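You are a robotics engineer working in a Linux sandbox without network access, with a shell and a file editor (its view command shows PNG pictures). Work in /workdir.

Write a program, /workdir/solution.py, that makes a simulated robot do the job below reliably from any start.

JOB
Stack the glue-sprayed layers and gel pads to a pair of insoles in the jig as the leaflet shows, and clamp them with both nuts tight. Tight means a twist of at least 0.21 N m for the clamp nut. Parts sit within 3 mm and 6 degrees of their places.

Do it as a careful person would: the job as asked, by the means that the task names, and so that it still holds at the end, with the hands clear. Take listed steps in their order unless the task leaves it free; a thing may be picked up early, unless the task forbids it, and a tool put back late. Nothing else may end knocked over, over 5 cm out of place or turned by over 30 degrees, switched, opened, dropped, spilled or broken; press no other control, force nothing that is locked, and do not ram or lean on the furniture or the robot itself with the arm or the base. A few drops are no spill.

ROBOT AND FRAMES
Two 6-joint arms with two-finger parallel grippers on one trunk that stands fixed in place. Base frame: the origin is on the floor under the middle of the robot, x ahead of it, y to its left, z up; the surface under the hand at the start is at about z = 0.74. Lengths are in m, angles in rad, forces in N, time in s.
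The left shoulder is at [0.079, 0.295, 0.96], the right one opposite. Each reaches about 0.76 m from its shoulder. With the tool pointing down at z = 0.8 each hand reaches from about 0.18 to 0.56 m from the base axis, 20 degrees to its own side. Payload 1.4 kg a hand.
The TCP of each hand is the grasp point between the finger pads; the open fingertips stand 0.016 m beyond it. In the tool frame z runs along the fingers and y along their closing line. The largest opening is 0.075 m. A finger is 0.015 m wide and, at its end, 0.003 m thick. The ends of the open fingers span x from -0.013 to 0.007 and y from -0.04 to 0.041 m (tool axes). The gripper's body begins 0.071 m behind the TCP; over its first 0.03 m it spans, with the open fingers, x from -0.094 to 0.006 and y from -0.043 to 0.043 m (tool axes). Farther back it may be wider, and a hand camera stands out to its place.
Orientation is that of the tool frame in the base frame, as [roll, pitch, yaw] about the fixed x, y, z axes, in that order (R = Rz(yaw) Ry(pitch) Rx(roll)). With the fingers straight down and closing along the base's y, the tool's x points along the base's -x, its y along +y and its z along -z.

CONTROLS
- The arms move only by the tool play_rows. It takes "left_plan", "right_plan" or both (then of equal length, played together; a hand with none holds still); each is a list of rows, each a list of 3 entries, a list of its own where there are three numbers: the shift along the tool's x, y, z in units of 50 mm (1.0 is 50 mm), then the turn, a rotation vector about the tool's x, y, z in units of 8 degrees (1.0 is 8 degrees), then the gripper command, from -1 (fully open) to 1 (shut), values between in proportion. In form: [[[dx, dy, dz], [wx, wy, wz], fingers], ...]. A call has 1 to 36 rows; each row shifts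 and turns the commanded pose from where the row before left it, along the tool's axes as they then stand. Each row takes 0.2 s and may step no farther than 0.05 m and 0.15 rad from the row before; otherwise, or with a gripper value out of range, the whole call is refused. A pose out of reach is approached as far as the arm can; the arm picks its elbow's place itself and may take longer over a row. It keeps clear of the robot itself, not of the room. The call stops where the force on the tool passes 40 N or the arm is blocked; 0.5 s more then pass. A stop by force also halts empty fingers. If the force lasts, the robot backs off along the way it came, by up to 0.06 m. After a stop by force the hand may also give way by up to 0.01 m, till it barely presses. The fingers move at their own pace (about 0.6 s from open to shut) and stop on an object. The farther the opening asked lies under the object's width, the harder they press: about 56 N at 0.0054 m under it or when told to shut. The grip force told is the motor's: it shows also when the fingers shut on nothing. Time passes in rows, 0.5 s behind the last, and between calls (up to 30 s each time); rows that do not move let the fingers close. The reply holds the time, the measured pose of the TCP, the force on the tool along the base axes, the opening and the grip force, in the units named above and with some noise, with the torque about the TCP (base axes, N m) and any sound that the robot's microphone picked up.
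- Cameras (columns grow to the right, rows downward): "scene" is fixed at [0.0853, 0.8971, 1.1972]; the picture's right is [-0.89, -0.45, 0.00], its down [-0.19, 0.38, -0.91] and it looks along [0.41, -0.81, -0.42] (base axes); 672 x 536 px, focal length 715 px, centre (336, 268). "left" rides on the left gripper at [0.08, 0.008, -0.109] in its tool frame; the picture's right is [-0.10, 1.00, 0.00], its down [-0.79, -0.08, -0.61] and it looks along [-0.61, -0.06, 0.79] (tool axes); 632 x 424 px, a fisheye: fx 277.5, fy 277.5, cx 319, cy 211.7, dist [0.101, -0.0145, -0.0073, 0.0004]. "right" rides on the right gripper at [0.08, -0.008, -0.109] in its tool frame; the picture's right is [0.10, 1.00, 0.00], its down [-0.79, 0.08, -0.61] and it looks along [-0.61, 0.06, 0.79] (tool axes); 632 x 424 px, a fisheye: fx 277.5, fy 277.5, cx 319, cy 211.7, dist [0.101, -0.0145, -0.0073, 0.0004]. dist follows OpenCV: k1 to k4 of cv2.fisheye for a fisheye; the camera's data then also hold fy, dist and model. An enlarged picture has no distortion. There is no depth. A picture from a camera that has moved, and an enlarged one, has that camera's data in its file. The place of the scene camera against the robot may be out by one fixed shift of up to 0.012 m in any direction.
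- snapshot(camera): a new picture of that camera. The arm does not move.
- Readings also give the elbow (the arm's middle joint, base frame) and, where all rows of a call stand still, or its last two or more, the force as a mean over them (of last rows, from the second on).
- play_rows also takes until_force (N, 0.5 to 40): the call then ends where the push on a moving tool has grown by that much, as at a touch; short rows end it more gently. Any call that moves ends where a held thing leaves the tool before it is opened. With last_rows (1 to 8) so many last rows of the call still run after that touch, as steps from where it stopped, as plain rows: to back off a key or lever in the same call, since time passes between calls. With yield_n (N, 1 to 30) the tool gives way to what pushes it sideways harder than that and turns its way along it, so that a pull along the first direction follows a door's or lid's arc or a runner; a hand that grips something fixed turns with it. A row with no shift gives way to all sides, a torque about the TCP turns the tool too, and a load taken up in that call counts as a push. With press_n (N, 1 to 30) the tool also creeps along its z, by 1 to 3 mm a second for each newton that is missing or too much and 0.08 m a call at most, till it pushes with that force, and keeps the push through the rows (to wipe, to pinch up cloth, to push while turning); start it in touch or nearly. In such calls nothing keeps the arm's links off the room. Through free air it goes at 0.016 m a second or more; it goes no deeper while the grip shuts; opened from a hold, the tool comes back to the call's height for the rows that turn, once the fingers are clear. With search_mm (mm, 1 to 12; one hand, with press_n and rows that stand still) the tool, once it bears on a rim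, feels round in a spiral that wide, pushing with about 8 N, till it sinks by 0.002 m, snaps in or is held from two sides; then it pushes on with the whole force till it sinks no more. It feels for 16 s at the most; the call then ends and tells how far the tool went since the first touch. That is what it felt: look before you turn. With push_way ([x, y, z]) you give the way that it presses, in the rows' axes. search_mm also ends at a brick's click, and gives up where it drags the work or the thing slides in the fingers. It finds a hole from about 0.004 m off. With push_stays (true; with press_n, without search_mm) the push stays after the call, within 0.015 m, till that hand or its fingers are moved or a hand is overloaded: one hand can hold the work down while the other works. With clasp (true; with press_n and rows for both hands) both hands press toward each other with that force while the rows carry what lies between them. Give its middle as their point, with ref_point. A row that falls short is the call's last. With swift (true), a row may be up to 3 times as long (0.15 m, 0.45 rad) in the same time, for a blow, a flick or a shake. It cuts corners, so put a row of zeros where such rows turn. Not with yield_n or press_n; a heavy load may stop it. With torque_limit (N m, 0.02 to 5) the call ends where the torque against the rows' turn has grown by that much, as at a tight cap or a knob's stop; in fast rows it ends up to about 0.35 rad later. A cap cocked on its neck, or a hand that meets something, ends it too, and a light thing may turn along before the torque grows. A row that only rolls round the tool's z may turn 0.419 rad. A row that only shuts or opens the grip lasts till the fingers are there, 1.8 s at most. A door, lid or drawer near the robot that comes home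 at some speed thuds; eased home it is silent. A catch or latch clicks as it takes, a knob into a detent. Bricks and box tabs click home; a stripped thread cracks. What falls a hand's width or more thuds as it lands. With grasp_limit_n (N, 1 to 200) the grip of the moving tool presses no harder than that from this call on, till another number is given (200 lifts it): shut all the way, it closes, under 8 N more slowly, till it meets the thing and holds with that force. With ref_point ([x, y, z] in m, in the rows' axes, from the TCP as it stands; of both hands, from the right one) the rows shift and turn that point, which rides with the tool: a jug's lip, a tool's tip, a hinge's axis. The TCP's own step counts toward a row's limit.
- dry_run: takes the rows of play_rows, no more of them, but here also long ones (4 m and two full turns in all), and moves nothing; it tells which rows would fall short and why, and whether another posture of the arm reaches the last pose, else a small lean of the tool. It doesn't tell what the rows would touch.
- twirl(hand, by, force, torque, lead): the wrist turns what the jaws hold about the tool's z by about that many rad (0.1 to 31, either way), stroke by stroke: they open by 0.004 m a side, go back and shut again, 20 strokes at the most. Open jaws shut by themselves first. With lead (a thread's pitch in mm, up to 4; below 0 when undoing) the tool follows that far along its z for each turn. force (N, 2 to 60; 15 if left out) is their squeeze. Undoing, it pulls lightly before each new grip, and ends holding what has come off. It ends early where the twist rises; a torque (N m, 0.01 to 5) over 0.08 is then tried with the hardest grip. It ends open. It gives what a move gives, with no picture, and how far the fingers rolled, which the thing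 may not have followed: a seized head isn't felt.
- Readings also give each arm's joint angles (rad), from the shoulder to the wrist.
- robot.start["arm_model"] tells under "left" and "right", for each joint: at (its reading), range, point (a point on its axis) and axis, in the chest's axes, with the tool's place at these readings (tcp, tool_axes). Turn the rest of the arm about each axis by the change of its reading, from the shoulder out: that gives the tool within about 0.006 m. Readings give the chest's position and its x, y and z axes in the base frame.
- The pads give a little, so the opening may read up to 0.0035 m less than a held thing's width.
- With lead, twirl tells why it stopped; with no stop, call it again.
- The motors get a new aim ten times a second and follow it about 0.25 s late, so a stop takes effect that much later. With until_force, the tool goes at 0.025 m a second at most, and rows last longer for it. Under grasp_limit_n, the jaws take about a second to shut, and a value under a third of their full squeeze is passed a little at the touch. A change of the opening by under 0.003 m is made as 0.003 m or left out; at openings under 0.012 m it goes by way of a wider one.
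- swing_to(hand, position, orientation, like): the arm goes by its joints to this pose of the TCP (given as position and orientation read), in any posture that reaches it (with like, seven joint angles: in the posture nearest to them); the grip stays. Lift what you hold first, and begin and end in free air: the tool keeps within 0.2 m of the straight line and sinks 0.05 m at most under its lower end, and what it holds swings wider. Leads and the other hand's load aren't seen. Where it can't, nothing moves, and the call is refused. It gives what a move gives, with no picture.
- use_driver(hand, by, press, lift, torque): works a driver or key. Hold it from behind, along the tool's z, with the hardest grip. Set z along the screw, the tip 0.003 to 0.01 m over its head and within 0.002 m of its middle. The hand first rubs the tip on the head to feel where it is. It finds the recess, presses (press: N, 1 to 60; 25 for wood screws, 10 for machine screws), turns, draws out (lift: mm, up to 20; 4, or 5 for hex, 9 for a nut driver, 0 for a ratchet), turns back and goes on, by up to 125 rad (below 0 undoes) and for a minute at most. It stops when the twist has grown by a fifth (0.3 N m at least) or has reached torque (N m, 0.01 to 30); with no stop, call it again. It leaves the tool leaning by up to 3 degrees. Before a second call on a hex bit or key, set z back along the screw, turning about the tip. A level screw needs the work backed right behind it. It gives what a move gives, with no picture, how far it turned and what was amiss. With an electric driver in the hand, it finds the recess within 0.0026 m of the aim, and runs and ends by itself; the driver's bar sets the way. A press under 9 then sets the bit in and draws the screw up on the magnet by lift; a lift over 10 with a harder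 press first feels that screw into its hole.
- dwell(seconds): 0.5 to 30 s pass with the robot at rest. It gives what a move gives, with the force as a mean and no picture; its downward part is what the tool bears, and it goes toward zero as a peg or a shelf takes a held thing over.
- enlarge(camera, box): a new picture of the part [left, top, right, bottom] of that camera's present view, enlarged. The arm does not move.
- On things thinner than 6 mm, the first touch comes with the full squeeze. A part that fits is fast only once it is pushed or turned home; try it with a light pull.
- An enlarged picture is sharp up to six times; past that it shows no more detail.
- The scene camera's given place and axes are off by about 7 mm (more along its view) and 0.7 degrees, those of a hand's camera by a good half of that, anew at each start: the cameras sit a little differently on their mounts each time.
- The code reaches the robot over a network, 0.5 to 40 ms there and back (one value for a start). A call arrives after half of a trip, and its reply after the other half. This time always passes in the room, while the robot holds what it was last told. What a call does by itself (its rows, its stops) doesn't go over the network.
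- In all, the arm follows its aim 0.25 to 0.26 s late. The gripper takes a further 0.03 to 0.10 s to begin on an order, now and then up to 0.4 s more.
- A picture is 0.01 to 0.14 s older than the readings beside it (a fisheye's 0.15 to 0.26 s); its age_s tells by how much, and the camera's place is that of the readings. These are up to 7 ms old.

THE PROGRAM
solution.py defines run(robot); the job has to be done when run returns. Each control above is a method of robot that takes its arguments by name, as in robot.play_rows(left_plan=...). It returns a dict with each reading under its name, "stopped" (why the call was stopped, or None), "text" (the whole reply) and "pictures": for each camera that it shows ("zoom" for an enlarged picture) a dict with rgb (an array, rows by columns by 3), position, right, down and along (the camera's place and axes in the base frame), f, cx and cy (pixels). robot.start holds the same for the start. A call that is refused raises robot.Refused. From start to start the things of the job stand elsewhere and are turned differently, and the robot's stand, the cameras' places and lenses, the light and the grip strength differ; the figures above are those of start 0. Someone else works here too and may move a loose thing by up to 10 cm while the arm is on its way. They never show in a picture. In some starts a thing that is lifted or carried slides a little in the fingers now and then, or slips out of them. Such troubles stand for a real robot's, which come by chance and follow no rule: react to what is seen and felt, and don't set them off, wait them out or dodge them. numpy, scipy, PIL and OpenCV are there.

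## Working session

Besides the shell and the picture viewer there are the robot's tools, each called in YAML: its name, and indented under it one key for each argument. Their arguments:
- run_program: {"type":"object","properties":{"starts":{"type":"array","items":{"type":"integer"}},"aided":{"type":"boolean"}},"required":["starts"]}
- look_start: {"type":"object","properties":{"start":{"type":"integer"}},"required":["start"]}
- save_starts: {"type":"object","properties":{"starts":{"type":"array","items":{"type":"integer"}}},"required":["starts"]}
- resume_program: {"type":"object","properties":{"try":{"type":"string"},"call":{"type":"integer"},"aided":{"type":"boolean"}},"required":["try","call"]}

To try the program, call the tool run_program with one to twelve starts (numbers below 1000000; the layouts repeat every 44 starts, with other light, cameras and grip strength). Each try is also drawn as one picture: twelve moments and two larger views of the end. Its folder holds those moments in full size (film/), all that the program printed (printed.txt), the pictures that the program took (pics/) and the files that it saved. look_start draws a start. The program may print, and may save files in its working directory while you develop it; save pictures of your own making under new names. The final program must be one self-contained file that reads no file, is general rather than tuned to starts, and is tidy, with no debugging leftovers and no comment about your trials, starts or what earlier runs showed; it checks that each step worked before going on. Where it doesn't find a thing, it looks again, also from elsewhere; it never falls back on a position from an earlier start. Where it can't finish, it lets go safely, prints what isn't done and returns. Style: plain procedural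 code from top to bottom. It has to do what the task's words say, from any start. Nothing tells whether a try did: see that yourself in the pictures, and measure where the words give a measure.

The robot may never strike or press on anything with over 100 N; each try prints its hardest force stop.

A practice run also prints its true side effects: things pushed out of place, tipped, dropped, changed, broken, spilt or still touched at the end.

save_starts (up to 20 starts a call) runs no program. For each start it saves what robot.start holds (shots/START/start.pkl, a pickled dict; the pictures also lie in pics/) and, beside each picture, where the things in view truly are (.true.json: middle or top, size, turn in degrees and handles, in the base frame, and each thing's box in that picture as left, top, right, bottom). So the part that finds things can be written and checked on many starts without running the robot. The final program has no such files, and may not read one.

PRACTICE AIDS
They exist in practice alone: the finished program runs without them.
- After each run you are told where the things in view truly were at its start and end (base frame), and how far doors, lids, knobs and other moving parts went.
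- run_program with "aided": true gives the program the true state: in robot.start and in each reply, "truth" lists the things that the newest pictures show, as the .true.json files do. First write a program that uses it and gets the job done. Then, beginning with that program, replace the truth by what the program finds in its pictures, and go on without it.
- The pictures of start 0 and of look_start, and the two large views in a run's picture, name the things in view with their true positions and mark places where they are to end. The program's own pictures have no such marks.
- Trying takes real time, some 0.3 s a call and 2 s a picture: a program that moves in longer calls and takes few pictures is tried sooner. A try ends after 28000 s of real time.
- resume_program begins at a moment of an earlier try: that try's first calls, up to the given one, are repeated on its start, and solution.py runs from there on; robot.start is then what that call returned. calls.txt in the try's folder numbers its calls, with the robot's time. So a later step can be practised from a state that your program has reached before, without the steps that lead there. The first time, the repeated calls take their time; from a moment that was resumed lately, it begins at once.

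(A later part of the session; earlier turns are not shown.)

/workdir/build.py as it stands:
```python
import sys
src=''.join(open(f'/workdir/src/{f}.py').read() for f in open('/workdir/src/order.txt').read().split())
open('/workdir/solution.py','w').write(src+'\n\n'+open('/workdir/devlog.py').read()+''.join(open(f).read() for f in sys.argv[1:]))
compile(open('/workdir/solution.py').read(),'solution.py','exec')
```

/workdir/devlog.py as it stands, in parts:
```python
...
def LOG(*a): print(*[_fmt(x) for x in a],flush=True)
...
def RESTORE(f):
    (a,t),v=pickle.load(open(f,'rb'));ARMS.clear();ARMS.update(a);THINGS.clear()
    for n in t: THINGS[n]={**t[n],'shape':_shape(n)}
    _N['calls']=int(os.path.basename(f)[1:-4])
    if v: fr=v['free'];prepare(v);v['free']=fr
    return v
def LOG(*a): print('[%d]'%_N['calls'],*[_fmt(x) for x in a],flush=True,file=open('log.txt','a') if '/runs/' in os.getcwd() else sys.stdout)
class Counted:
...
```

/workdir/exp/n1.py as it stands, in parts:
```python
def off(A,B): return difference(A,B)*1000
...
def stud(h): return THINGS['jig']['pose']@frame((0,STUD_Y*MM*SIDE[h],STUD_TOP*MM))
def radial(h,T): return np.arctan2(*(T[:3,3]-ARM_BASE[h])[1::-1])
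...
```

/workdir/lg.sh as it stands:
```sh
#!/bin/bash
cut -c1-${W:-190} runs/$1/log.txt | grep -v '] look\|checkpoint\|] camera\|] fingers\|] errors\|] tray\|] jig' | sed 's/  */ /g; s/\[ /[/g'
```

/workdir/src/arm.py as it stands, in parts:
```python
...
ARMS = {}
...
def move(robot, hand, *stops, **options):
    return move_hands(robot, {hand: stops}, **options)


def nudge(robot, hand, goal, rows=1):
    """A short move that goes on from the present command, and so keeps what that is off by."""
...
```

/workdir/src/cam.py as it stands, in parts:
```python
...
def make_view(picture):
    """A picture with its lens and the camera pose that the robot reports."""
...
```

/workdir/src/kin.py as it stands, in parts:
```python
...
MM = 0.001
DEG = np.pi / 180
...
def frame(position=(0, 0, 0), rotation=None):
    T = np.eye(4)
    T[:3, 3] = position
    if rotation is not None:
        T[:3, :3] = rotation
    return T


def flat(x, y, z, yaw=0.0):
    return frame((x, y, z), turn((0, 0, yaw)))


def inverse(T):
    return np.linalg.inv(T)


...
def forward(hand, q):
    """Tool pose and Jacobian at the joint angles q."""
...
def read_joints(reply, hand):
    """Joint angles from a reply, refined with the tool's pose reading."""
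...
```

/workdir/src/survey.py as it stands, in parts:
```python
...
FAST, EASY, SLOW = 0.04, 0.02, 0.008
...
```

```bash
cd /workdir && cat > exp/r.py <<'E'
def run(robot):
    robot=Counted(robot);RESTORE('/workdir/runs/021_start15/st/c041.pkl')
    h='right';n='right nut';a=ARMS[h]
    S=lambda z,a=0:flat(*stud(h)[:3,3]+[0,0,z*MM],radial(h,stud(h))+(30+a)*DEG)@inverse(ARMS[h]['grip'])
    def probe(r,tag):
        rs=[r]+[robot.dwell(seconds=0.5) for k in range(2)]
        p=robot.snapshot(camera=h);cam=make_view(p['pictures'][h])['pose']@inverse(a['mount'])
        for r in rs:
            read=frame(r[h+"_position"],Rotation.from_euler("xyz",r[h+"_orientation"]).as_matrix())
            LOG(tag,'raw',off(read,cam),'mixed',off(forward(h,read_joints(r,h))[0],cam))
        LOG([k for k in p if k!='pictures'][:4])
    probe(move(robot,h,(S(10),SLOW)),'up')
    probe(nudge(robot,h,S(6)),'nudge down')
    probe(nudge(robot,h,frame((.003,0,0))@S(1)),'nudge down')
    probe(nudge(robot,h,frame((.003,0,0))@S(-4)),'press')
    probe(move(robot,h,(S(20),SLOW),(frame((-.15,-.1,0))@S(20),FAST)),'near')
E
python build.py exp/n1.py exp/r.py
```

```text
(no output)
```

resume_program:
  try: "021_start15"
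  call: 41

```text
start 15: the program ran to its end; ended at 86 s after 20 calls; force stops 0; side effects: layup nut1 is still touched; picture: runs/030_start15/film.png
truly, at the start (base frame, m): lay-up jig middle [0.495, 0.01, 0.772], turned -90.0 degrees; left-foot fibre board middle [0.543, 0.223, 0.758], turned -86.0 degrees; left-foot cut-out foam layer middle [0.537, 0.323, 0.759], turned -86.0 degrees; left-foot top cover middle [0.531, 0.423, 0.758], turned -86.0 degrees; left-foot press block middle [0.378, 0.257, 0.756], turned 4.0 degrees; heel gel pad middle [0.401, 0.434, 0.758], turned -86.0 degrees; arch gel pad middle [0.333, 0.439, 0.758], turned -86.0 degrees; ball gel pad middle [0.331, 0.389, 0.758], turned -86.0 degrees; toe gel pad middle [0.401, 0.387, 0.758], turned -86.0 degrees; right-foot fibre board middle [0.521, -0.191, 0.758], turned -90.0 degrees; right-foot cut-out foam layer middle [0.521, -0.291, 0.759], turned -90.0 degrees; right-foot top cover middle [0.521, -0.391, 0.758], turned -90.0 degrees; right-foot press block middle [0.359, -0.236, 0.756], turned 180.0 degrees; heel gel pad middle [0.393, -0.41, 0.758], turned -90.0 degrees; arch gel pad middle [0.325, -0.42, 0.758], turned -90.0 degrees; ball gel pad middle [0.32, -0.37, 0.758], turned -90.0 degrees
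truly, at the end (base frame, m): lay-up jig middle [0.495, 0.01, 0.772], turned -90.0 degrees; left-foot fibre board middle [0.543, 0.223, 0.758], turned -86.0 degrees; left-foot cut-out foam layer middle [0.537, 0.323, 0.759], turned -86.0 degrees; left-foot top cover middle [0.531, 0.423, 0.758], turned -86.0 degrees; left-foot press block middle [0.378, 0.257, 0.756], turned 4.0 degrees; heel gel pad middle [0.401, 0.434, 0.758], turned -86.0 degrees; arch gel pad middle [0.333, 0.439, 0.758], turned -86.0 degrees; ball gel pad middle [0.331, 0.389, 0.758], turned -86.0 degrees; toe gel pad middle [0.401, 0.387, 0.758], turned -86.0 degrees; right-foot fibre board middle [0.521, -0.191, 0.758], turned -90.0 degrees; right-foot cut-out foam layer middle [0.521, -0.291, 0.759], turned -90.0 degrees; right-foot top cover middle [0.521, -0.391, 0.758], turned -90.0 degrees; right-foot press block middle [0.359, -0.236, 0.756], turned 180.0 degrees; arch gel pad middle [0.325, -0.42, 0.758], turned -90.0 degrees; ball gel pad middle [0.32, -0.37, 0.758], turned -90.0 degrees; toe gel pad middle [0.39, -0.363, 0.758], turned -90.0 degrees
```

```bash
cd /workdir && W=330 ./lg.sh 030_start15
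```

```text
[45] up raw [-0.9 0.0 -0.6 0.3 0.3 -1.1] mixed [-0.7 -0.0 -0.5 0.3 1.2 -0.3]
[45] up raw [-0.8 0.0 -0.4 0.3 0.3 -1.1] mixed [-0.6 -0.0 -0.4 0.4 0.9 -0.3]
[45] up raw [-0.7 0.0 -0.2 0.3 0.3 -1.1] mixed [-0.6 -0.0 -0.2 0.6 0.6 -0.3]
[45] ['stopped', 'text', 'taken']
[49] nudge down raw [-1.8 -0.3 -0.3 -1.3 6.8 1.0] mixed [-1.8 -0.3 -0.3 -1.5 5.7 0.8]
[49] nudge down raw [-0.7 0.4 -0.3 0.0 1.3 0.2] mixed [-0.7 0.3 -0.3 0.4 0.8 0.6]
[49] nudge down raw [-0.7 0.3 -0.3 0.0 1.3 0.2] mixed [-0.7 0.3 -0.3 0.4 0.8 0.5]
[49] ['stopped', 'text', 'taken']
[53] nudge down raw [-1.6 0.1 -0.6 -0.9 1.9 0.0] mixed [-1.6 0.1 -0.6 -0.5 1.9 -0.2]
[53] nudge down raw [-1.1 0.1 -0.3 0.3 0.0 -0.2] mixed [-1.0 0.2 -0.4 0.2 0.5 -0.0]
[53] nudge down raw [-0.8 0.4 -0.4 0.3 0.0 -0.2] mixed [-0.8 0.4 -0.4 0.5 0.0 0.1]
[53] ['stopped', 'text', 'taken']
[57] press raw [-0.7 0.1 -0.3 0.3 0.8 -0.6] mixed [-0.7 0.1 -0.2 0.1 0.9 -0.3]
[57] press raw [-0.7 0.1 -0.4 0.3 0.8 -0.6] mixed [-0.7 0.1 -0.4 -0.0 1.1 -0.3]
[57] press raw [-0.7 0.1 -0.4 0.3 0.8 -0.6] mixed [-0.7 0.1 -0.4 0.4 1.3 -0.3]
[57] ['stopped', 'text', 'taken']
[61] near raw [-0.7 0.4 0.0 2.0 0.7 0.6] mixed [-0.7 0.5 0.1 1.0 0.8 0.2]
[61] near raw [-0.7 0.3 0.0 2.0 0.7 0.6] mixed [-0.6 0.5 -0.1 1.1 0.3 0.1]
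[61] near raw [-0.7 0.2 0.0 2.0 0.7 0.6] mixed [-0.7 0.4 -0.1 1.1 0.1 0.1]
[61] ['stopped', 'text', 'taken']
```

```bash
cd /workdir && ls && cat src/order.txt && wc -l src/* exp/* && cat build.py devlog.py lg.sh sv.py
```

```text
ba.py
build.py
dev.py
devlog.py
exp
k0.py
lg.sh
mont.py
pics
runs
shots
solution.py
src
start0
sv.py
kin cam shapes edges arm look survey find handle
  250 src/arm.py
   42 src/cam.py
  207 src/edges.py
   64 src/find.py
   71 src/handle.py
  130 src/kin.py
  105 src/look.py
    1 src/order.txt
  134 src/shapes.py
  144 src/survey.py
   44 exp/n1.py
   16 exp/r.py
   57 exp/t2.py
 1265 total
import sys
src=''.join(open(f'/workdir/src/{f}.py').read() for f in open('/workdir/src/order.txt').read().split())
open('/workdir/solution.py','w').write(src+'\n\n'+open('/workdir/devlog.py').read()+''.join(open(f).read() for f in sys.argv[1:]))
compile(open('/workdir/solution.py').read(),'solution.py','exec')
import pickle,os,sys
np.set_printoptions(precision=2,suppress=True,linewidth=190)
_T0=time.time()
def _fmt(a):
    if isinstance(a,np.ndarray) and a.ndim==1: return '['+' '.join('%.1f'%x if abs(x)<100 else '%.0f'%x for x in a)+']'
    if isinstance(a,dict): return ' '.join(f"{k.replace('left ','L').replace('right ','R')}:{_fmt(v)}" for k,v in a.items() if not (isinstance(v,tuple) and len(v)==2 and np.isscalar(v[0]) and v[0]==0))
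    if isinstance(a,tuple): return '/'.join(_fmt(x) for x in a)
    if isinstance(a,(float,np.floating)): return '%.2f'%a
    return str(a)
def LOG(*a): print(*[_fmt(x) for x in a],flush=True)
_N={'calls':0,'clock':0}
def overlay(v,names=None,scale=1):
    m=cv2.resize((255*(v['rgb']/255)**0.75).astype('u1'),None,fx=scale,fy=scale,interpolation=cv2.INTER_CUBIC)
    fr=cv2.resize(v['free'],None,fx=scale,fy=scale,interpolation=cv2.INTER_NEAREST);m[fr==0,2]=np.clip(m[fr==0,2].astype(int)+30,0,255)
    for n,rows in visible_edges(v,THINGS,names or list(THINGS)).items():
        for p in project(v,apply(THINGS[n]['pose'],rows[:,:3])):
            x,y=np.round((p+0.5)*scale-0.5).astype(int);k=1+(scale>1 or v['dist'] is None)
            m[y:y+k,x:x+k]=(0,255,0)
    return m
def _state():
    return ARMS,{n:{k:x for k,x in t.items() if k!='shape'} for n,t in THINGS.items()}
def SHOW(v):
    os.makedirs('st',exist_ok=True)
    pickle.dump((_state(),{k:x for k,x in v.items() if k not in('smooth','distances')}),open('st/v%03d.pkl'%_N['calls'],'wb'))
def CHECK(tag=''):
    os.makedirs('st',exist_ok=True)
    pickle.dump((_state(),None),open('st/c%03d.pkl'%_N['calls'],'wb'));LOG('=== checkpoint',tag,'clock',_N['clock'],'real %.0f cpu %.0f'%(time.time()-_T0,time.process_time()))
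def _shape(n):
    if n=='jig': return jig_shape()
    if n=='bar': return bar_shape()
    if 'nut' in n: return nut_shape()
    s,k=n.split();return tray_shape(SIDE[s]) if k=='tray' else part_shape(k,SIDE[s])
def RESTORE(f):
    (a,t),v=pickle.load(open(f,'rb'));ARMS.clear();ARMS.update(a);THINGS.clear()
    for n in t: THINGS[n]={**t[n],'shape':_shape(n)}
    _N['calls']=int(os.path.basename(f)[1:-4])
    if v: fr=v['free'];prepare(v);v['free']=fr
    return v
def LOG(*a): print('[%d]'%_N['calls'],*[_fmt(x) for x in a],flush=True,file=open('log.txt','a') if '/runs/' in os.getcwd() else sys.stdout)
class Counted:
    def __init__(s,r): s._r=r;s.start=r.start;s.Refused=r.Refused;s.spent={}
    def __getattr__(s,n):
        def f(**k):
            t=time.time();r=getattr(s._r,n)(**k);_N['calls']+=1;_N['clock']=r.get('clock',_N['clock'])
            a=s.spent.setdefault(n,[0,0]);a[0]+=1;a[1]+=time.time()-t
            odd=[l for l in r['text'].split('\n') if not l.startswith(('clock','left_','right_','chest','left joints','right joints'))]
            if odd and n not in('snapshot','enlarge'): LOG('SAID',odd)
            return r
        return f
#!/bin/bash
cut -c1-${W:-190} runs/$1/log.txt | grep -v '] look\|checkpoint\|] camera\|] fingers\|] errors\|] tray\|] jig' | sed 's/  */ /g; s/\[ /[/g'
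from dev import *
import dev
run=sys.argv[1];run=run if '/' in run else glob.glob('runs/*'+run)[-1]
cols,scale=int(sys.argv[2]),float(sys.argv[3]);ims=[]
for a in sys.argv[4:]:
    raw=a.endswith('r');k=int(a.rstrip('r'))
    v=RESTORE(f'{run}/st/v{k:03d}.pkl');m=cv2.resize((255*(v['rgb']/255)**0.75).astype('u1'),None,fx=scale,fy=scale,interpolation=cv2.INTER_CUBIC) if raw else overlay(v,None,scale)
    cv2.putText(m,str(k),(5,20),0,0.7,(255,255,0),2);ims.append(m)
save('a.png',tile(ims,cols))
```

```bash
cd /workdir && cat src/kin.py src/cam.py src/shapes.py
```

```text
import time

import cv2
import numpy as np
from scipy.interpolate import CubicSpline
from scipy.spatial.transform import Rotation

MM = 0.001
DEG = np.pi / 180
SIDE = {"left": 1, "right": -1}
HANDS = ("left", "right")
RANDOM = np.random.default_rng(0)


# ---------------------------------------------------------------- frames

def turn(vector):
    return cv2.Rodrigues(np.asarray(vector, float))[0]


def turn_vector(matrix):
    return Rotation.from_matrix(matrix).as_rotvec()


def frame(position=(0, 0, 0), rotation=None):
    T = np.eye(4)
    T[:3, 3] = position
    if rotation is not None:
        T[:3, :3] = rotation
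    return T


def flat(x, y, z, yaw=0.0):
    return frame((x, y, z), turn((0, 0, yaw)))


def inverse(T):
    return np.linalg.inv(T)


def apply(T, points):
    return np.asarray(points) @ T[:3, :3].T + T[:3, 3]


def yaw_of(T):
    return np.arctan2(T[1, 0], T[0, 0])


def wrap(angle):
    return (angle + np.pi) % (2 * np.pi) - np.pi


def unit(v):
    return v / np.maximum(np.linalg.norm(v, axis=-1, keepdims=True), 1e-12)


def raised(T, dz):
    return frame((0, 0, dz)) @ T


def pointing(heading, tilt):
    """Tool axes with a level closing line and the fingers tilted from straight down toward the heading."""
    return turn((0, 0, heading)) @ turn((0, -tilt, 0)) @ np.diag([-1.0, 1.0, -1.0])


def difference(A, B):
    """Shift and turn (base axes) that lead from pose B to pose A."""
    return np.r_[A[:3, 3] - B[:3, 3], turn_vector(A[:3, :3] @ B[:3, :3].T)]


def displaced(T, step):
    return frame(T[:3, 3] + step[:3], turn(step[3:]) @ T[:3, :3])


def lever(offset):
    """Carries a small shift and turn over to a point at that offset."""
    return np.block([[np.eye(3), np.cross(offset, np.eye(3))], [np.zeros((3, 3)), np.eye(3)]])


# ---------------------------------------------------------------- kinematics

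ARM_BASE = {hand: np.array([0.06, 0.3 * SIDE[hand], 0.96]) for hand in HANDS}
LINKS = np.array([[0.02, 0, 0], [0, 0, 0.264], [0.245, 0, 0.06], [0, 0, -0.074], [0, 0, 0], [-0.044, 0, -0.1663]])
AXES = np.eye(3)[[2, 1, 1, 1, 0, 2]]
JOINT_LOW = np.array([-2.5, -1.535, -1.535, -3.106, -1.535, -2.059])
JOINT_HIGH = np.array([2.5, 2.059, 1.483, -0.035, 1.535, 2.059])


def forward(hand, q):
    """Tool pose and Jacobian at the joint angles q."""
    R, p = np.eye(3), ARM_BASE[hand]
    points, axes = [], []
    for axis, angle, link in zip(AXES, q, LINKS):
        points.append(p)
        axes.append(R @ axis)
        R = R @ turn(axis * angle)
        p = p + R @ link
    axes = np.array(axes)
    return frame(p, R * [-1, 1, -1]), np.vstack([np.cross(axes, p - np.array(points)).T, axes.T])


def solve_arm(hand, T, margin=0.03):
    """Joint angles for a tool pose, or None where it is not in reach with that margin (rad)."""
    R = T[:3, :3] * [-1, 1, -1]
    wrist = T[:3, 3] - R @ LINKS[5] - ARM_BASE[hand]
    azimuth = np.arctan2(wrist[1], wrist[0])
    R = turn((0, 0, -azimuth)) @ R
    pitch, roll, spin = np.arctan2(R[0, 2], R[2, 2]), -np.arcsin(R[1, 2]), np.arctan2(R[1, 0], R[1, 1])
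    out = np.hypot(wrist[0], wrist[1]) - LINKS[0, 0] - LINKS[3, 2] * np.sin(pitch)
    up = wrist[2] - LINKS[3, 2] * np.cos(pitch)
    upper, fore = LINKS[1, 2], np.linalg.norm(LINKS[2])
    cosine = (out ** 2 + up ** 2 - upper ** 2 - fore ** 2) / (2 * upper * fore)
    if abs(cosine) > np.cos(0.1 + 5 * margin):
        return None
    bend = np.arccos(cosine)
    shoulder = np.arctan2(out, up) - np.arctan2(fore * np.sin(bend), upper + fore * cosine)
    elbow = bend - np.arctan2(LINKS[2, 0], LINKS[2, 2])
    q = np.array([azimuth, shoulder, elbow, pitch - shoulder - elbow, roll, spin])
    return q if np.all(q > JOINT_LOW + margin) and np.all(q < JOINT_HIGH - margin) else None


def read_joints(reply, hand):
    """Joint angles from a reply, refined with the tool's pose reading."""
    a, s = reply[hand + "_joint angles"], SIDE[hand]
    q = np.array([-s * a[0], a[1], a[3] - np.pi / 2, a[4] - np.pi / 2, s * (a[5] - np.pi / 2), s * a[6]])
    T, J = forward(hand, q)
    read = frame(reply[hand + "_position"], Rotation.from_euler("xyz", reply[hand + "_orientation"]).as_matrix())
    weight = np.array([5, 5, 5, 1, 1, 1.0])
    A = J * weight[:, None]
    return q + np.linalg.solve(A.T @ A + np.eye(6), A.T @ (difference(read, T) * weight))


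# ---------------------------------------------------------------- cameras

def make_view(picture):
    """A picture with its lens and the camera pose that the robot reports."""
    u, _, vt = np.linalg.svd(np.column_stack([picture["right"], picture["down"], picture["along"]]))
    dist = picture.get("dist")
    return {"rgb": picture["rgb"], "pose": frame(picture["position"], u @ vt), "f": float(picture["f"]),
            "centre": np.array([picture["cx"], picture["cy"]]) - (0.5 if dist is None else 0.62), "dist": dist,
            "size": np.array(picture["rgb"].shape[1::-1])}


def to_pixels(view, points):
    """Pixels of points given in the camera's frame."""
    if view["dist"] is None:
        return points[..., :2] / np.maximum(points[..., 2:], 1e-3) * view["f"] + view["centre"]
    radius = np.maximum(np.linalg.norm(points[..., :2], axis=-1, keepdims=True), 1e-9)
    angle = np.minimum(np.arctan2(radius, points[..., 2:]), 1.6)
    bent = angle * np.polyval([*view["dist"][::-1], 1], angle ** 2)
    return points[..., :2] / radius * bent * view["f"] + view["centre"]


def project(view, points):
    return to_pixels(view, apply(inverse(view["pose"]), points))


def rays(view, pixels):
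    """Unit directions (base axes) of pixels."""
    xy = (np.asarray(pixels, float) - view["centre"]) / view["f"]
    depth = np.ones_like(xy[..., :1])
    if view["dist"] is not None:
        bent = np.maximum(np.linalg.norm(xy, axis=-1, keepdims=True), 1e-9)
        table = np.linspace(0, 1.5, 600)
        angle = np.interp(bent, table * np.polyval([*view["dist"][::-1], 1], table ** 2), table)
        xy, depth = xy / bent * np.sin(angle), np.cos(angle)
    return unit(np.concatenate([xy, depth], -1)) @ view["pose"][:3, :3].T


def sample(image, pixels):
    pixels = np.asarray(pixels, np.float32)
    return cv2.remap(image, pixels[..., 0], pixels[..., 1], cv2.INTER_LINEAR, borderMode=cv2.BORDER_CONSTANT)


# ---------------------------------------------------------------- shapes of the kit (mm, for the left foot)

TABLE = 0.7395
SOLE = np.array([[-95.75, -6.01], [-94.35, -14.82], [-89.33, -22.34], [-82.32, -28.01], [-72.84, -31.49], [-60.52, -32.11], [-47.26, -30.32], [-31.86, -27.45], [-17.52, -25.88], [-4.23, -26.48], [11.13, -29.01], [26.37, -32.23], [41.92, -34.8], [54.08, -34.83], [66.03, -32.26], [79.62, -26.82], [87.69, -21.31], [92.92, -14.42], [95.44, -6.1], [95.4, 2.84], [91.32, 12.08], [84.45, 19.16], [74.53, 25.97], [63.47, 30.89], [50.5, 34.09], [37.17, 35.12], [23.85, 34.18], [8.45, 31.37], [-7.78, 27.25], [-23.94, 23.0], [-40.35, 19.73], [-54.8, 18.44], [-70.33, 16.86], [-81.02, 13.5], [-89.22, 7.59], [-93.7, 1.43]])
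CUT_OUTS = {"heel": (-66.37, -7.36), "arch": (-14.38, -0.15), "ball": (35.64, 0.56), "toe": (72.68, -1.5)}
PAD_SIZE = {"heel": (28, 28), "arch": (42, 16), "ball": (32, 32), "toe": (20, 20)}
PAD_PLAY = 0.4
PAD_POSTS = {"heel": (-128.3, 119), "arch": (-196.3, 129), "ball": (-201.3, 79), "toe": (-131.3, 72)}
NEST = (0.2, 52.15)
LINE_OUT = -0.58
PINS = np.array([(91.0, 70.8), (91.4, 29.1), (39.6, 91.25), (41.2, 13.3), (-91.5, 63.3), (-91.7, 27.2)])
STUD_Y, STUD_TOP, PLATE_TOP, PIN_TOP = 103.0, 63.6, 14.0, 34.0
TRAY_BOX = (-233.6, 101.4, -160.5, 149.1)
TRAY_TOP, RAIL_TOP, POST_TOP = 9.0, 17.0, 16.0
RAILS = (-51, 20, 60)
BAR_SIZE = (232, 22, 8)
BAR_HOLE = 10.0
NUT_WIDTH, NUT_HEIGHT, NUT_BORE, BOSS_WIDTH, BOSS_HEIGHT = 30, 16, 8.55, 18, 6
HEAD_MIDDLE = (NUT_HEIGHT + BOSS_HEIGHT) / 2 * MM
THICK = {"board": 3, "foam": 5, "cover": 3, "block": 14, "heel": 5, "arch": 5, "ball": 5, "toe": 5}
FINGER_BACK = [(5.57, 3.3, 11.62), (5.51, 5.74, -1.99), (5.68, 7.66, -13.19), (5.86, 10.0, -19.28),
               (5.49, 13.97, -27.95), (6.57, 18.17, -40.19), (8.74, 22.59, -54.3)]
FINGER_FRONT = [(4.0, -0.05, 13.74), (-5.18, -0.05, 13.67), (-10.68, -0.05, 7.78), (-18.2, -0.04, -0.7),
                (-33.61, 1.0, -17.88), (-45.81, 1.84, -31.28)]
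FINGER_END = [(5.14, 0.12, 13.89), (5.69, 2.47, 14.28)]


def oval(x, y, length, width):
    angle = np.linspace(0, 2 * np.pi, 48, endpoint=False) + np.pi / 48
    return np.column_stack([x + width / 2 * np.cos(angle) + np.sign(np.cos(angle)) * (length - width) / 2,
                            y + width / 2 * np.sin(angle)])


def box(x0, x1, y0, y1):
    return np.array([(x0, y0), (x1, y0), (x1, y1), (x0, y1)], float)


def mirrored(loop, side):
    return (np.asarray(loop, float) * [1, side])[::side]


def sole_loop():
    ring = np.vstack([SOLE, SOLE[:1]])
    way = np.r_[0, np.cumsum(np.linalg.norm(np.diff(ring, axis=0), axis=1))]
    return CubicSpline(way, ring, bc_type="periodic")(np.linspace(0, way[-1], 400, endpoint=False))


def grown(loop, by):
    return loop + by * unit(np.roll(loop, -1, 0) - np.roll(loop, 1, 0))[:, ::-1] * [1, -1]


def walk(loop, step):
    """Evenly spaced points (m) of a closed loop (mm) and its directions there."""
    ring = np.vstack([loop, loop[:1]])
    way = np.r_[0, np.cumsum(np.linalg.norm(np.diff(ring, axis=0), axis=1))]
    count = max(int(way[-1] / step), 24)
    at = (np.arange(count) + 0.5) * way[-1] / count
    before, here, after = [np.column_stack([np.interp(at + d, way, ring[:, 0]), np.interp(at + d, way, ring[:, 1]),
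                                            0 * at]) for d in (-0.4, 0, 0.4)]
    return here * MM, unit(after - before)


def slab(loop, z0, z1, holes=(), step=3.0, blunt=0.1):
    """An upright prism: points of its rims, and a raster of its footprint for sight lines."""
    rims = [walk(loop, step)] + [walk(hole[::-1], step) for hole in holes]
    corner = loop.min(0) - 2
    filled = np.zeros(((loop.max(0) + 2 - corner) * 4).astype(int)[::-1], np.uint8)
    for k, ring in enumerate([loop, *holes]):
        cv2.fillPoly(filled, [np.round((ring - corner) * 4).astype(np.int32)], int(k == 0))
    return {"points": np.vstack([r[0] for r in rims]), "along": np.vstack([r[1] for r in rims]),
            "z": (z0 * MM, z1 * MM), "corner": corner * MM, "blunt": blunt * MM,
            "depth": cv2.distanceTransform(filled, cv2.DIST_L2, 5) * MM / 4}


def shape(slabs, rods=(), lines=()):
    """rods: (x, y, radius, z0, z1) of upright pins; lines: (points, directions, whether printed) of other edges."""
    return {"slabs": slabs, "rods": np.reshape(rods, (-1, 5)) * MM, "lines": lines}


def part_shape(kind, side):
    if kind in PAD_SIZE:
        return shape([slab(oval(0, 0, *PAD_SIZE[kind]), 0, THICK[kind], step=1.5)])
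    holes = [oval(*CUT_OUTS[pad], *np.add(PAD_SIZE[pad], 2 * PAD_PLAY)) for pad in PAD_SIZE] if kind == "foam" else []
    return shape([slab(mirrored(sole_loop(), side), 0, THICK[kind], [mirrored(hole, side) for hole in holes], 2.5)])


def tray_shape(side):
    return shape([slab(mirrored(box(*TRAY_BOX), side), 0, TRAY_TOP - 0.8, step=8, blunt=1.0)])


def jig_shape():
    pins = [(x, y * side, 2.5, PLATE_TOP, PIN_TOP) for x, y in PINS for side in (1, -1)]
    studs = [(0, STUD_Y * side, 4, PLATE_TOP, STUD_TOP) for side in (1, -1)]
    outlines = [walk(mirrored(grown(sole_loop(), LINE_OUT) + NEST, side), 3.0) for side in (1, -1)]
    lines = [(points + [0, 0, PLATE_TOP * MM], along, True) for points, along in outlines]
    ends = [walk(oval(0, STUD_Y * side, 6, 6), 1.0) for side in (1, -1)]
    lines += [(points + [0, 0, STUD_TOP * MM], along, False) for points, along in ends]
    return shape([slab(box(-115, 115, -118, 118), 0, PLATE_TOP - 0.8, step=4, blunt=0.7)], pins + studs, lines)


def bar_shape():
    length, width, height = BAR_SIZE
    holes = [oval(STUD_Y * side, 0, BAR_HOLE, BAR_HOLE) for side in (1, -1)]
    return shape([slab(box(-length / 2, length / 2, -width / 2, width / 2), 0, height, holes, 2.5)])


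def nut_shape():
    angle = (np.arange(12) + 0.5) * 30 * DEG
    head = NUT_WIDTH / 2 * np.column_stack([np.cos(angle), np.sin(angle)])
    return shape([slab(head, BOSS_HEIGHT, NUT_HEIGHT, [oval(0, 0, NUT_BORE, NUT_BORE)], 1.2),
                  slab(oval(0, 0, BOSS_WIDTH, BOSS_WIDTH), 0, BOSS_HEIGHT + 3, step=1.2)])


def fingers_shape(width):
    """The outlines of both fingers as the hand's camera sees them, in the tool frame."""
    lines = []
    for side in (1, -1):
        for corners in (FINGER_BACK, FINGER_FRONT, FINGER_END):
            corners = (np.array(corners) * MM + [0, width / 2, 0]) * [1, side, 1]
            lines += [(np.linspace(a, b, 13)[1::2], np.tile(unit(b - a), (6, 1)), False)
                      for a, b in zip(corners, corners[1:])]
    return shape([], lines=lines)


def tray_place(kind, side):
    """Where a part belongs on its tray, in the tray's frame."""
    if kind in PAD_POSTS:
        x, y = PAD_POSTS[kind]
        return flat(x * MM, y * side * MM, POST_TOP * MM)
    if kind == "block":
        return flat(-162.4 * MM, -55.4 * side * MM, TRAY_TOP * MM, side * np.pi / 2)
    return flat(0, {"board": -0.1, "foam": 0, "cover": 0.1}[kind] * side, RAIL_TOP * MM)
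```

```bash
cd /workdir && cat src/arm.py
```

```text
# ---------------------------------------------------------------- where the arms truly are

ARMS = {}
THINGS = {}
TIP = np.array([0, 0, 15.1 * MM])
TRAIL = np.array([7.8, 25.0, 11.0, 11.5, 12.0, 11.0]) * 1e-3
DROOP = np.array([0.4, -2.7, -3.6, 0.5, 0.0, -0.6]) * 1e-3
WIND_UP = np.array([0.1, 0.045, 0.01, 0.08, 0.17, 0.1])
BACKLASH = np.array([2.8, 0, 0, 0, 0, 0]) * 1e-3
STIFFNESS = np.array([80, 80, 80, 10, 10, 10.0])
WRIST_SAG = 0.012
WRIST_LAG = np.array([0, 0, 0, 0.45, 0.45, 0.45])
# Errors of an arm: joint offsets, its mounting against the table, the camera's mounting on the hand.
ERROR_SPREAD = np.r_[[0.01, 0.015, 0.015, 0.035, 0.035, 0.025], [0.02, 0.02, 0.005, 0.01, 0.02, 0.05],
                     [0.004] * 3, [0.006] * 3]


class Unfinished(Exception):
    """A step that can't be completed."""


class Mishap(Exception):
    """An attempt that went wrong and can be made again."""


def new_arm(start, hand):
    q = read_joints(start, hand)
    return {"joints": q, "command": q, "width": 0.075, "opening": 0.075,
            "errors": np.zeros(18), "rest": np.eye(4), "sightings": [], "fingers": (np.zeros(6), np.zeros((6, 6))),
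            "mount": inverse(forward(hand, q)[0]) @ make_view(start["pictures"][hand])["pose"], "holds": None,
            "adrift": False, "way": np.zeros(6), "lens": {**make_view(start["pictures"][hand]), "rgb": None}}


def sag(q):
    return -WRIST_SAG * np.array([0, 0, 0, np.sin(q[1:4].sum()), np.sin(q[4]), 0])


def link_angles(hand):
    """The read joint angles, corrected for what gives between the motors and the links."""
    q = ARMS[hand]["joints"]
    lag = ARMS[hand]["command"] - q
    return q + sag(q) - WIND_UP * lag - BACKLASH * np.tanh(lag / 0.003)


def arm_stand(hand):
    return displaced(frame(ARM_BASE[hand]), ARMS[hand]["errors"][6:12]) @ frame(-ARM_BASE[hand])


def camera_mount(hand):
    return displaced(ARMS[hand]["mount"], ARMS[hand]["errors"][12:])


def modelled_tool(hand, angles):
    return arm_stand(hand) @ forward(hand, angles + ARMS[hand]["errors"][:6])[0]


def tool_pose(hand):
    return ARMS[hand]["rest"] @ modelled_tool(hand, link_angles(hand))


def joints_for(hand, pose, margin=0.05):
    """The joint readings at which the tool truly stands at the pose, or None."""
    q = solve_arm(hand, inverse(ARMS[hand]["rest"] @ arm_stand(hand)) @ pose, margin)
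    if q is None:
        return None
    q = q - ARMS[hand]["errors"][:6] - sag(q)
    return q if np.all(q > JOINT_LOW + margin) and np.all(q < JOINT_HIGH - margin) else None


def reached_by(hand, pose):
    q = joints_for(hand, pose, 0.025)
    if q is None:
        raise Mishap(f"the {hand} hand doesn't reach {np.round(pose[:3, 3], 3)}")
    return q


def calibrate(hand):
    """Fits the arm's errors to the camera poses that its pictures have shown."""
    arm = ARMS[hand]
    seen_mount, sureness = arm["fingers"]
    noise = np.array([0.4 * MM] * 3 + [0.0012] * 3)
    for scale in (1000, 30, 5, 3):
        H, g = np.diag(ERROR_SPREAD ** -2), -arm["errors"] / ERROR_SPREAD ** 2
        H[12:, 12:] += sureness
        g[12:] += sureness @ (seen_mount - arm["errors"][12:])
        for angles, seen in arm["sightings"]:
            tool, J = forward(hand, angles + arm["errors"][:6])
            tool = arm_stand(hand) @ tool
            camera = tool @ camera_mount(hand)
            A = np.hstack([lever(camera[:3, 3] - tool[:3, 3]) @ J, lever(camera[:3, 3] - ARM_BASE[hand]),
                           np.kron(np.eye(2), tool[:3, :3])]) / noise[:, None]
            miss = difference(seen, camera) / noise
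            weight = 1 / (1 + np.mean(miss ** 2) / scale ** 2)
            H += weight * A.T @ A
            g += weight * A.T @ miss
        arm["errors"] = arm["errors"] + np.linalg.solve(H, g)
    arm["rest"] = np.eye(4)


# ---------------------------------------------------------------- moving

def carried_by(name):
    """The thing and all that rests on it."""
    return [name] + [n for other in THINGS if THINGS[other]["on"] == name for n in carried_by(other)]


def shift_thing(name, motion):
    for each in carried_by(name):
        THINGS[each]["pose"] = motion @ THINGS[each]["pose"]


def note_joints(hand, q):
    arm = ARMS[hand]
    arm["joints"] = q
    if arm["holds"]:
        THINGS[arm["holds"]]["pose"] = tool_pose(hand) @ arm["grip"]


def note_reply(reply):
    for hand in HANDS:
        ARMS[hand]["width"] = reply[hand + "_gripper_width"]
        note_joints(hand, read_joints(reply, hand))
    return reply


def way_length(hand, a, b, parts=1):
    """How far (m) the tool goes between two sets of joint angles; a turn counts as the way of a point 0.33 m out."""
    poses = [forward(hand, q)[0] for q in np.linspace(a, b, parts + 1)]
    steps = np.array([difference(B, A) for A, B in zip(poses, poses[1:])]).reshape(-1, 2, 3)
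    return parts * np.max(np.linalg.norm(steps, axis=2) * [1, 0.333])


def rows_between(hand, a, b):
    """Joint commands from a to b in as few rows as are allowed."""
    return list(np.linspace(a, b, 2 + int(way_length(hand, a, b) / 0.048))[1:])


def eased(hand, a, b, pace):
    """Joint angles from a to b, at most pace (m) apart, slowing down so that the arm doesn't swing past b."""
    length = way_length(hand, a, b, 5)
    for count in range(1, 400):
        k = np.minimum(np.arange(count), 9)
        steps = np.minimum(pace, np.minimum(0.006 * 2.5 ** k, 0.0015 * 2.0 ** k[::-1]))
        if steps.sum() >= length:
            break
    return [a + share * (b - a) for share in np.cumsum(steps)[:-1] / steps.sum()] + [b]


def trail(q):
    """How far friction keeps each joint behind its command; it grows with the weight that the joint bears."""
    reach = 0.264 * np.sin(q[1]) + 0.2 * np.cos(q[1] + q[2] - 0.24) - 0.055 * np.sin(q[1:4].sum())
    return TRAIL + [0, 0.063 * (reach - 0.376), 0, 0.01 * (abs(np.sin(q[1:4].sum())) - 0.26), 0, 0]


def lead(hand, path):
    """Joint commands under which the joints follow the path in spite of their friction and the slow wrist."""
    path = np.array([path[0], *path, path[-1], path[-1]])
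    way, commands = np.zeros(6), [ARMS[hand]["command"]]
    for before, q, after in zip(path, path[1:], path[2:]):
        step = np.where(np.any(q != before), q - before, after - q)
        way = np.where(step == 0, way, np.sign(step))
        aim = q + DROOP + way * trail(q) + WRIST_LAG * (after - before) / 2
        commands += rows_between(hand, commands[-1], aim)
    ARMS[hand]["way"] = way
    return commands[1:]


def plan(hand, stops):
    """Joint commands through the stops, (pose, m per row) each."""
    path = [link_angles(hand)]
    if any(np.linalg.norm((pose - tool_pose(hand))[:3, 3]) > 0.1 for pose, _ in stops):
        ARMS[hand]["rest"] = np.eye(4)
    for pose, pace in stops:
        goal = reached_by(hand, pose)
        goal = np.where(np.abs(goal - path[-1]) < 0.001, path[-1], goal)
        path += path[-1:] * (len(path) > 1) + eased(hand, path[-1], goal, pace)
    return lead(hand, path)


def play(robot, commands, **options):
    """Plays joint commands for one hand or both."""
    count = max(len(each) for each in commands.values())
    plans = {}
    for hand, each in commands.items():
        poses = [forward(hand, q)[0] for q in [ARMS[hand]["command"], *each] + each[-1:] * (count - len(each))]
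        steps = [inverse(A) @ B for A, B in zip(poses, poses[1:])]
        fingers = float(np.clip(1 - ARMS[hand]["opening"] / 0.0375, -1, 1))
        plans[hand] = [[(T[:3, 3] / 0.05).round(9).tolist(), (turn_vector(T[:3, :3]) / (8 * DEG)).round(9).tolist(),
                        fingers] for T in steps]
        ARMS[hand]["command"] = each[-1]
    for first in range(0, count, 36):
        reply = robot.play_rows(**{hand + "_plan": rows[first:first + 36] for hand, rows in plans.items()}, **options)
        note_reply(reply)
        if reply["stopped"]:
            for hand in HANDS:
                ARMS[hand]["adrift"] = True
            for hand in commands:
                ARMS[hand]["command"] = ARMS[hand]["joints"]
            raise Mishap(reply["stopped"])
    return reply


def move_hands(robot, ways, **options):
    return play(robot, {hand: plan(hand, stops) for hand, stops in ways.items()}, **options)


def move(robot, hand, *stops, **options):
    return move_hands(robot, {hand: stops}, **options)


def nudge(robot, hand, goal, rows=1):
    """A short move that goes on from the present command, and so keeps what that is off by."""
    arm, q = ARMS[hand], link_angles(hand)
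    step = reached_by(hand, goal) - q
    way = np.where(np.abs(step) < 0.0012, arm["way"], np.sign(step))
    start = arm["command"] + 0.9 * (way - arm["way"]) * trail(q)
    commands = rows_between(hand, arm["command"], start + step / rows)
    arm["way"] = way
    return play(robot, {hand: commands + [start + step * k / rows for k in range(2, rows + 1)]})


def give(hand, q, force):
    """How far the joints give where the fingertips push with the force (N, base axes)."""
    T, J = forward(hand, q)
    return (lever(T[:3, :3] @ TIP) @ J)[:3].T @ force / STIFFNESS


def bear(robot, hand, force):
    """Makes the fingertips push with the force, beyond the joints' friction, from where they stand."""
    q = link_angles(hand)
    lag = give(hand, q, force)
    ARMS[hand]["way"] = np.tanh(4 * lag / trail(q)) * [0, 1, 1, 1, 1, 0]
    return play(robot, {hand: rows_between(hand, ARMS[hand]["command"], q + DROOP + lag + ARMS[hand]["way"] * trail(q))})


def set_fingers(robot, hand, opening, rows=1, **options):
    """Moves the fingers while the arm rests on its friction."""
    ARMS[hand].update(opening=opening, way=np.zeros(6))
    at_rest = rows_between(hand, ARMS[hand]["command"], link_angles(hand) + DROOP)
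    return play(robot, {hand: at_rest + at_rest[-1:] * rows}, **options)


def swing(robot, hand, q):
    """Sets the arm's command anew, by its joints."""
    T = forward(hand, q)[0]
    ARMS[hand].update(command=q, adrift=False)
    return note_reply(robot.swing_to(hand=hand, position=T[:3, 3].tolist(),
                                     orientation=Rotation.from_matrix(T[:3, :3]).as_euler("xyz").tolist()))
```

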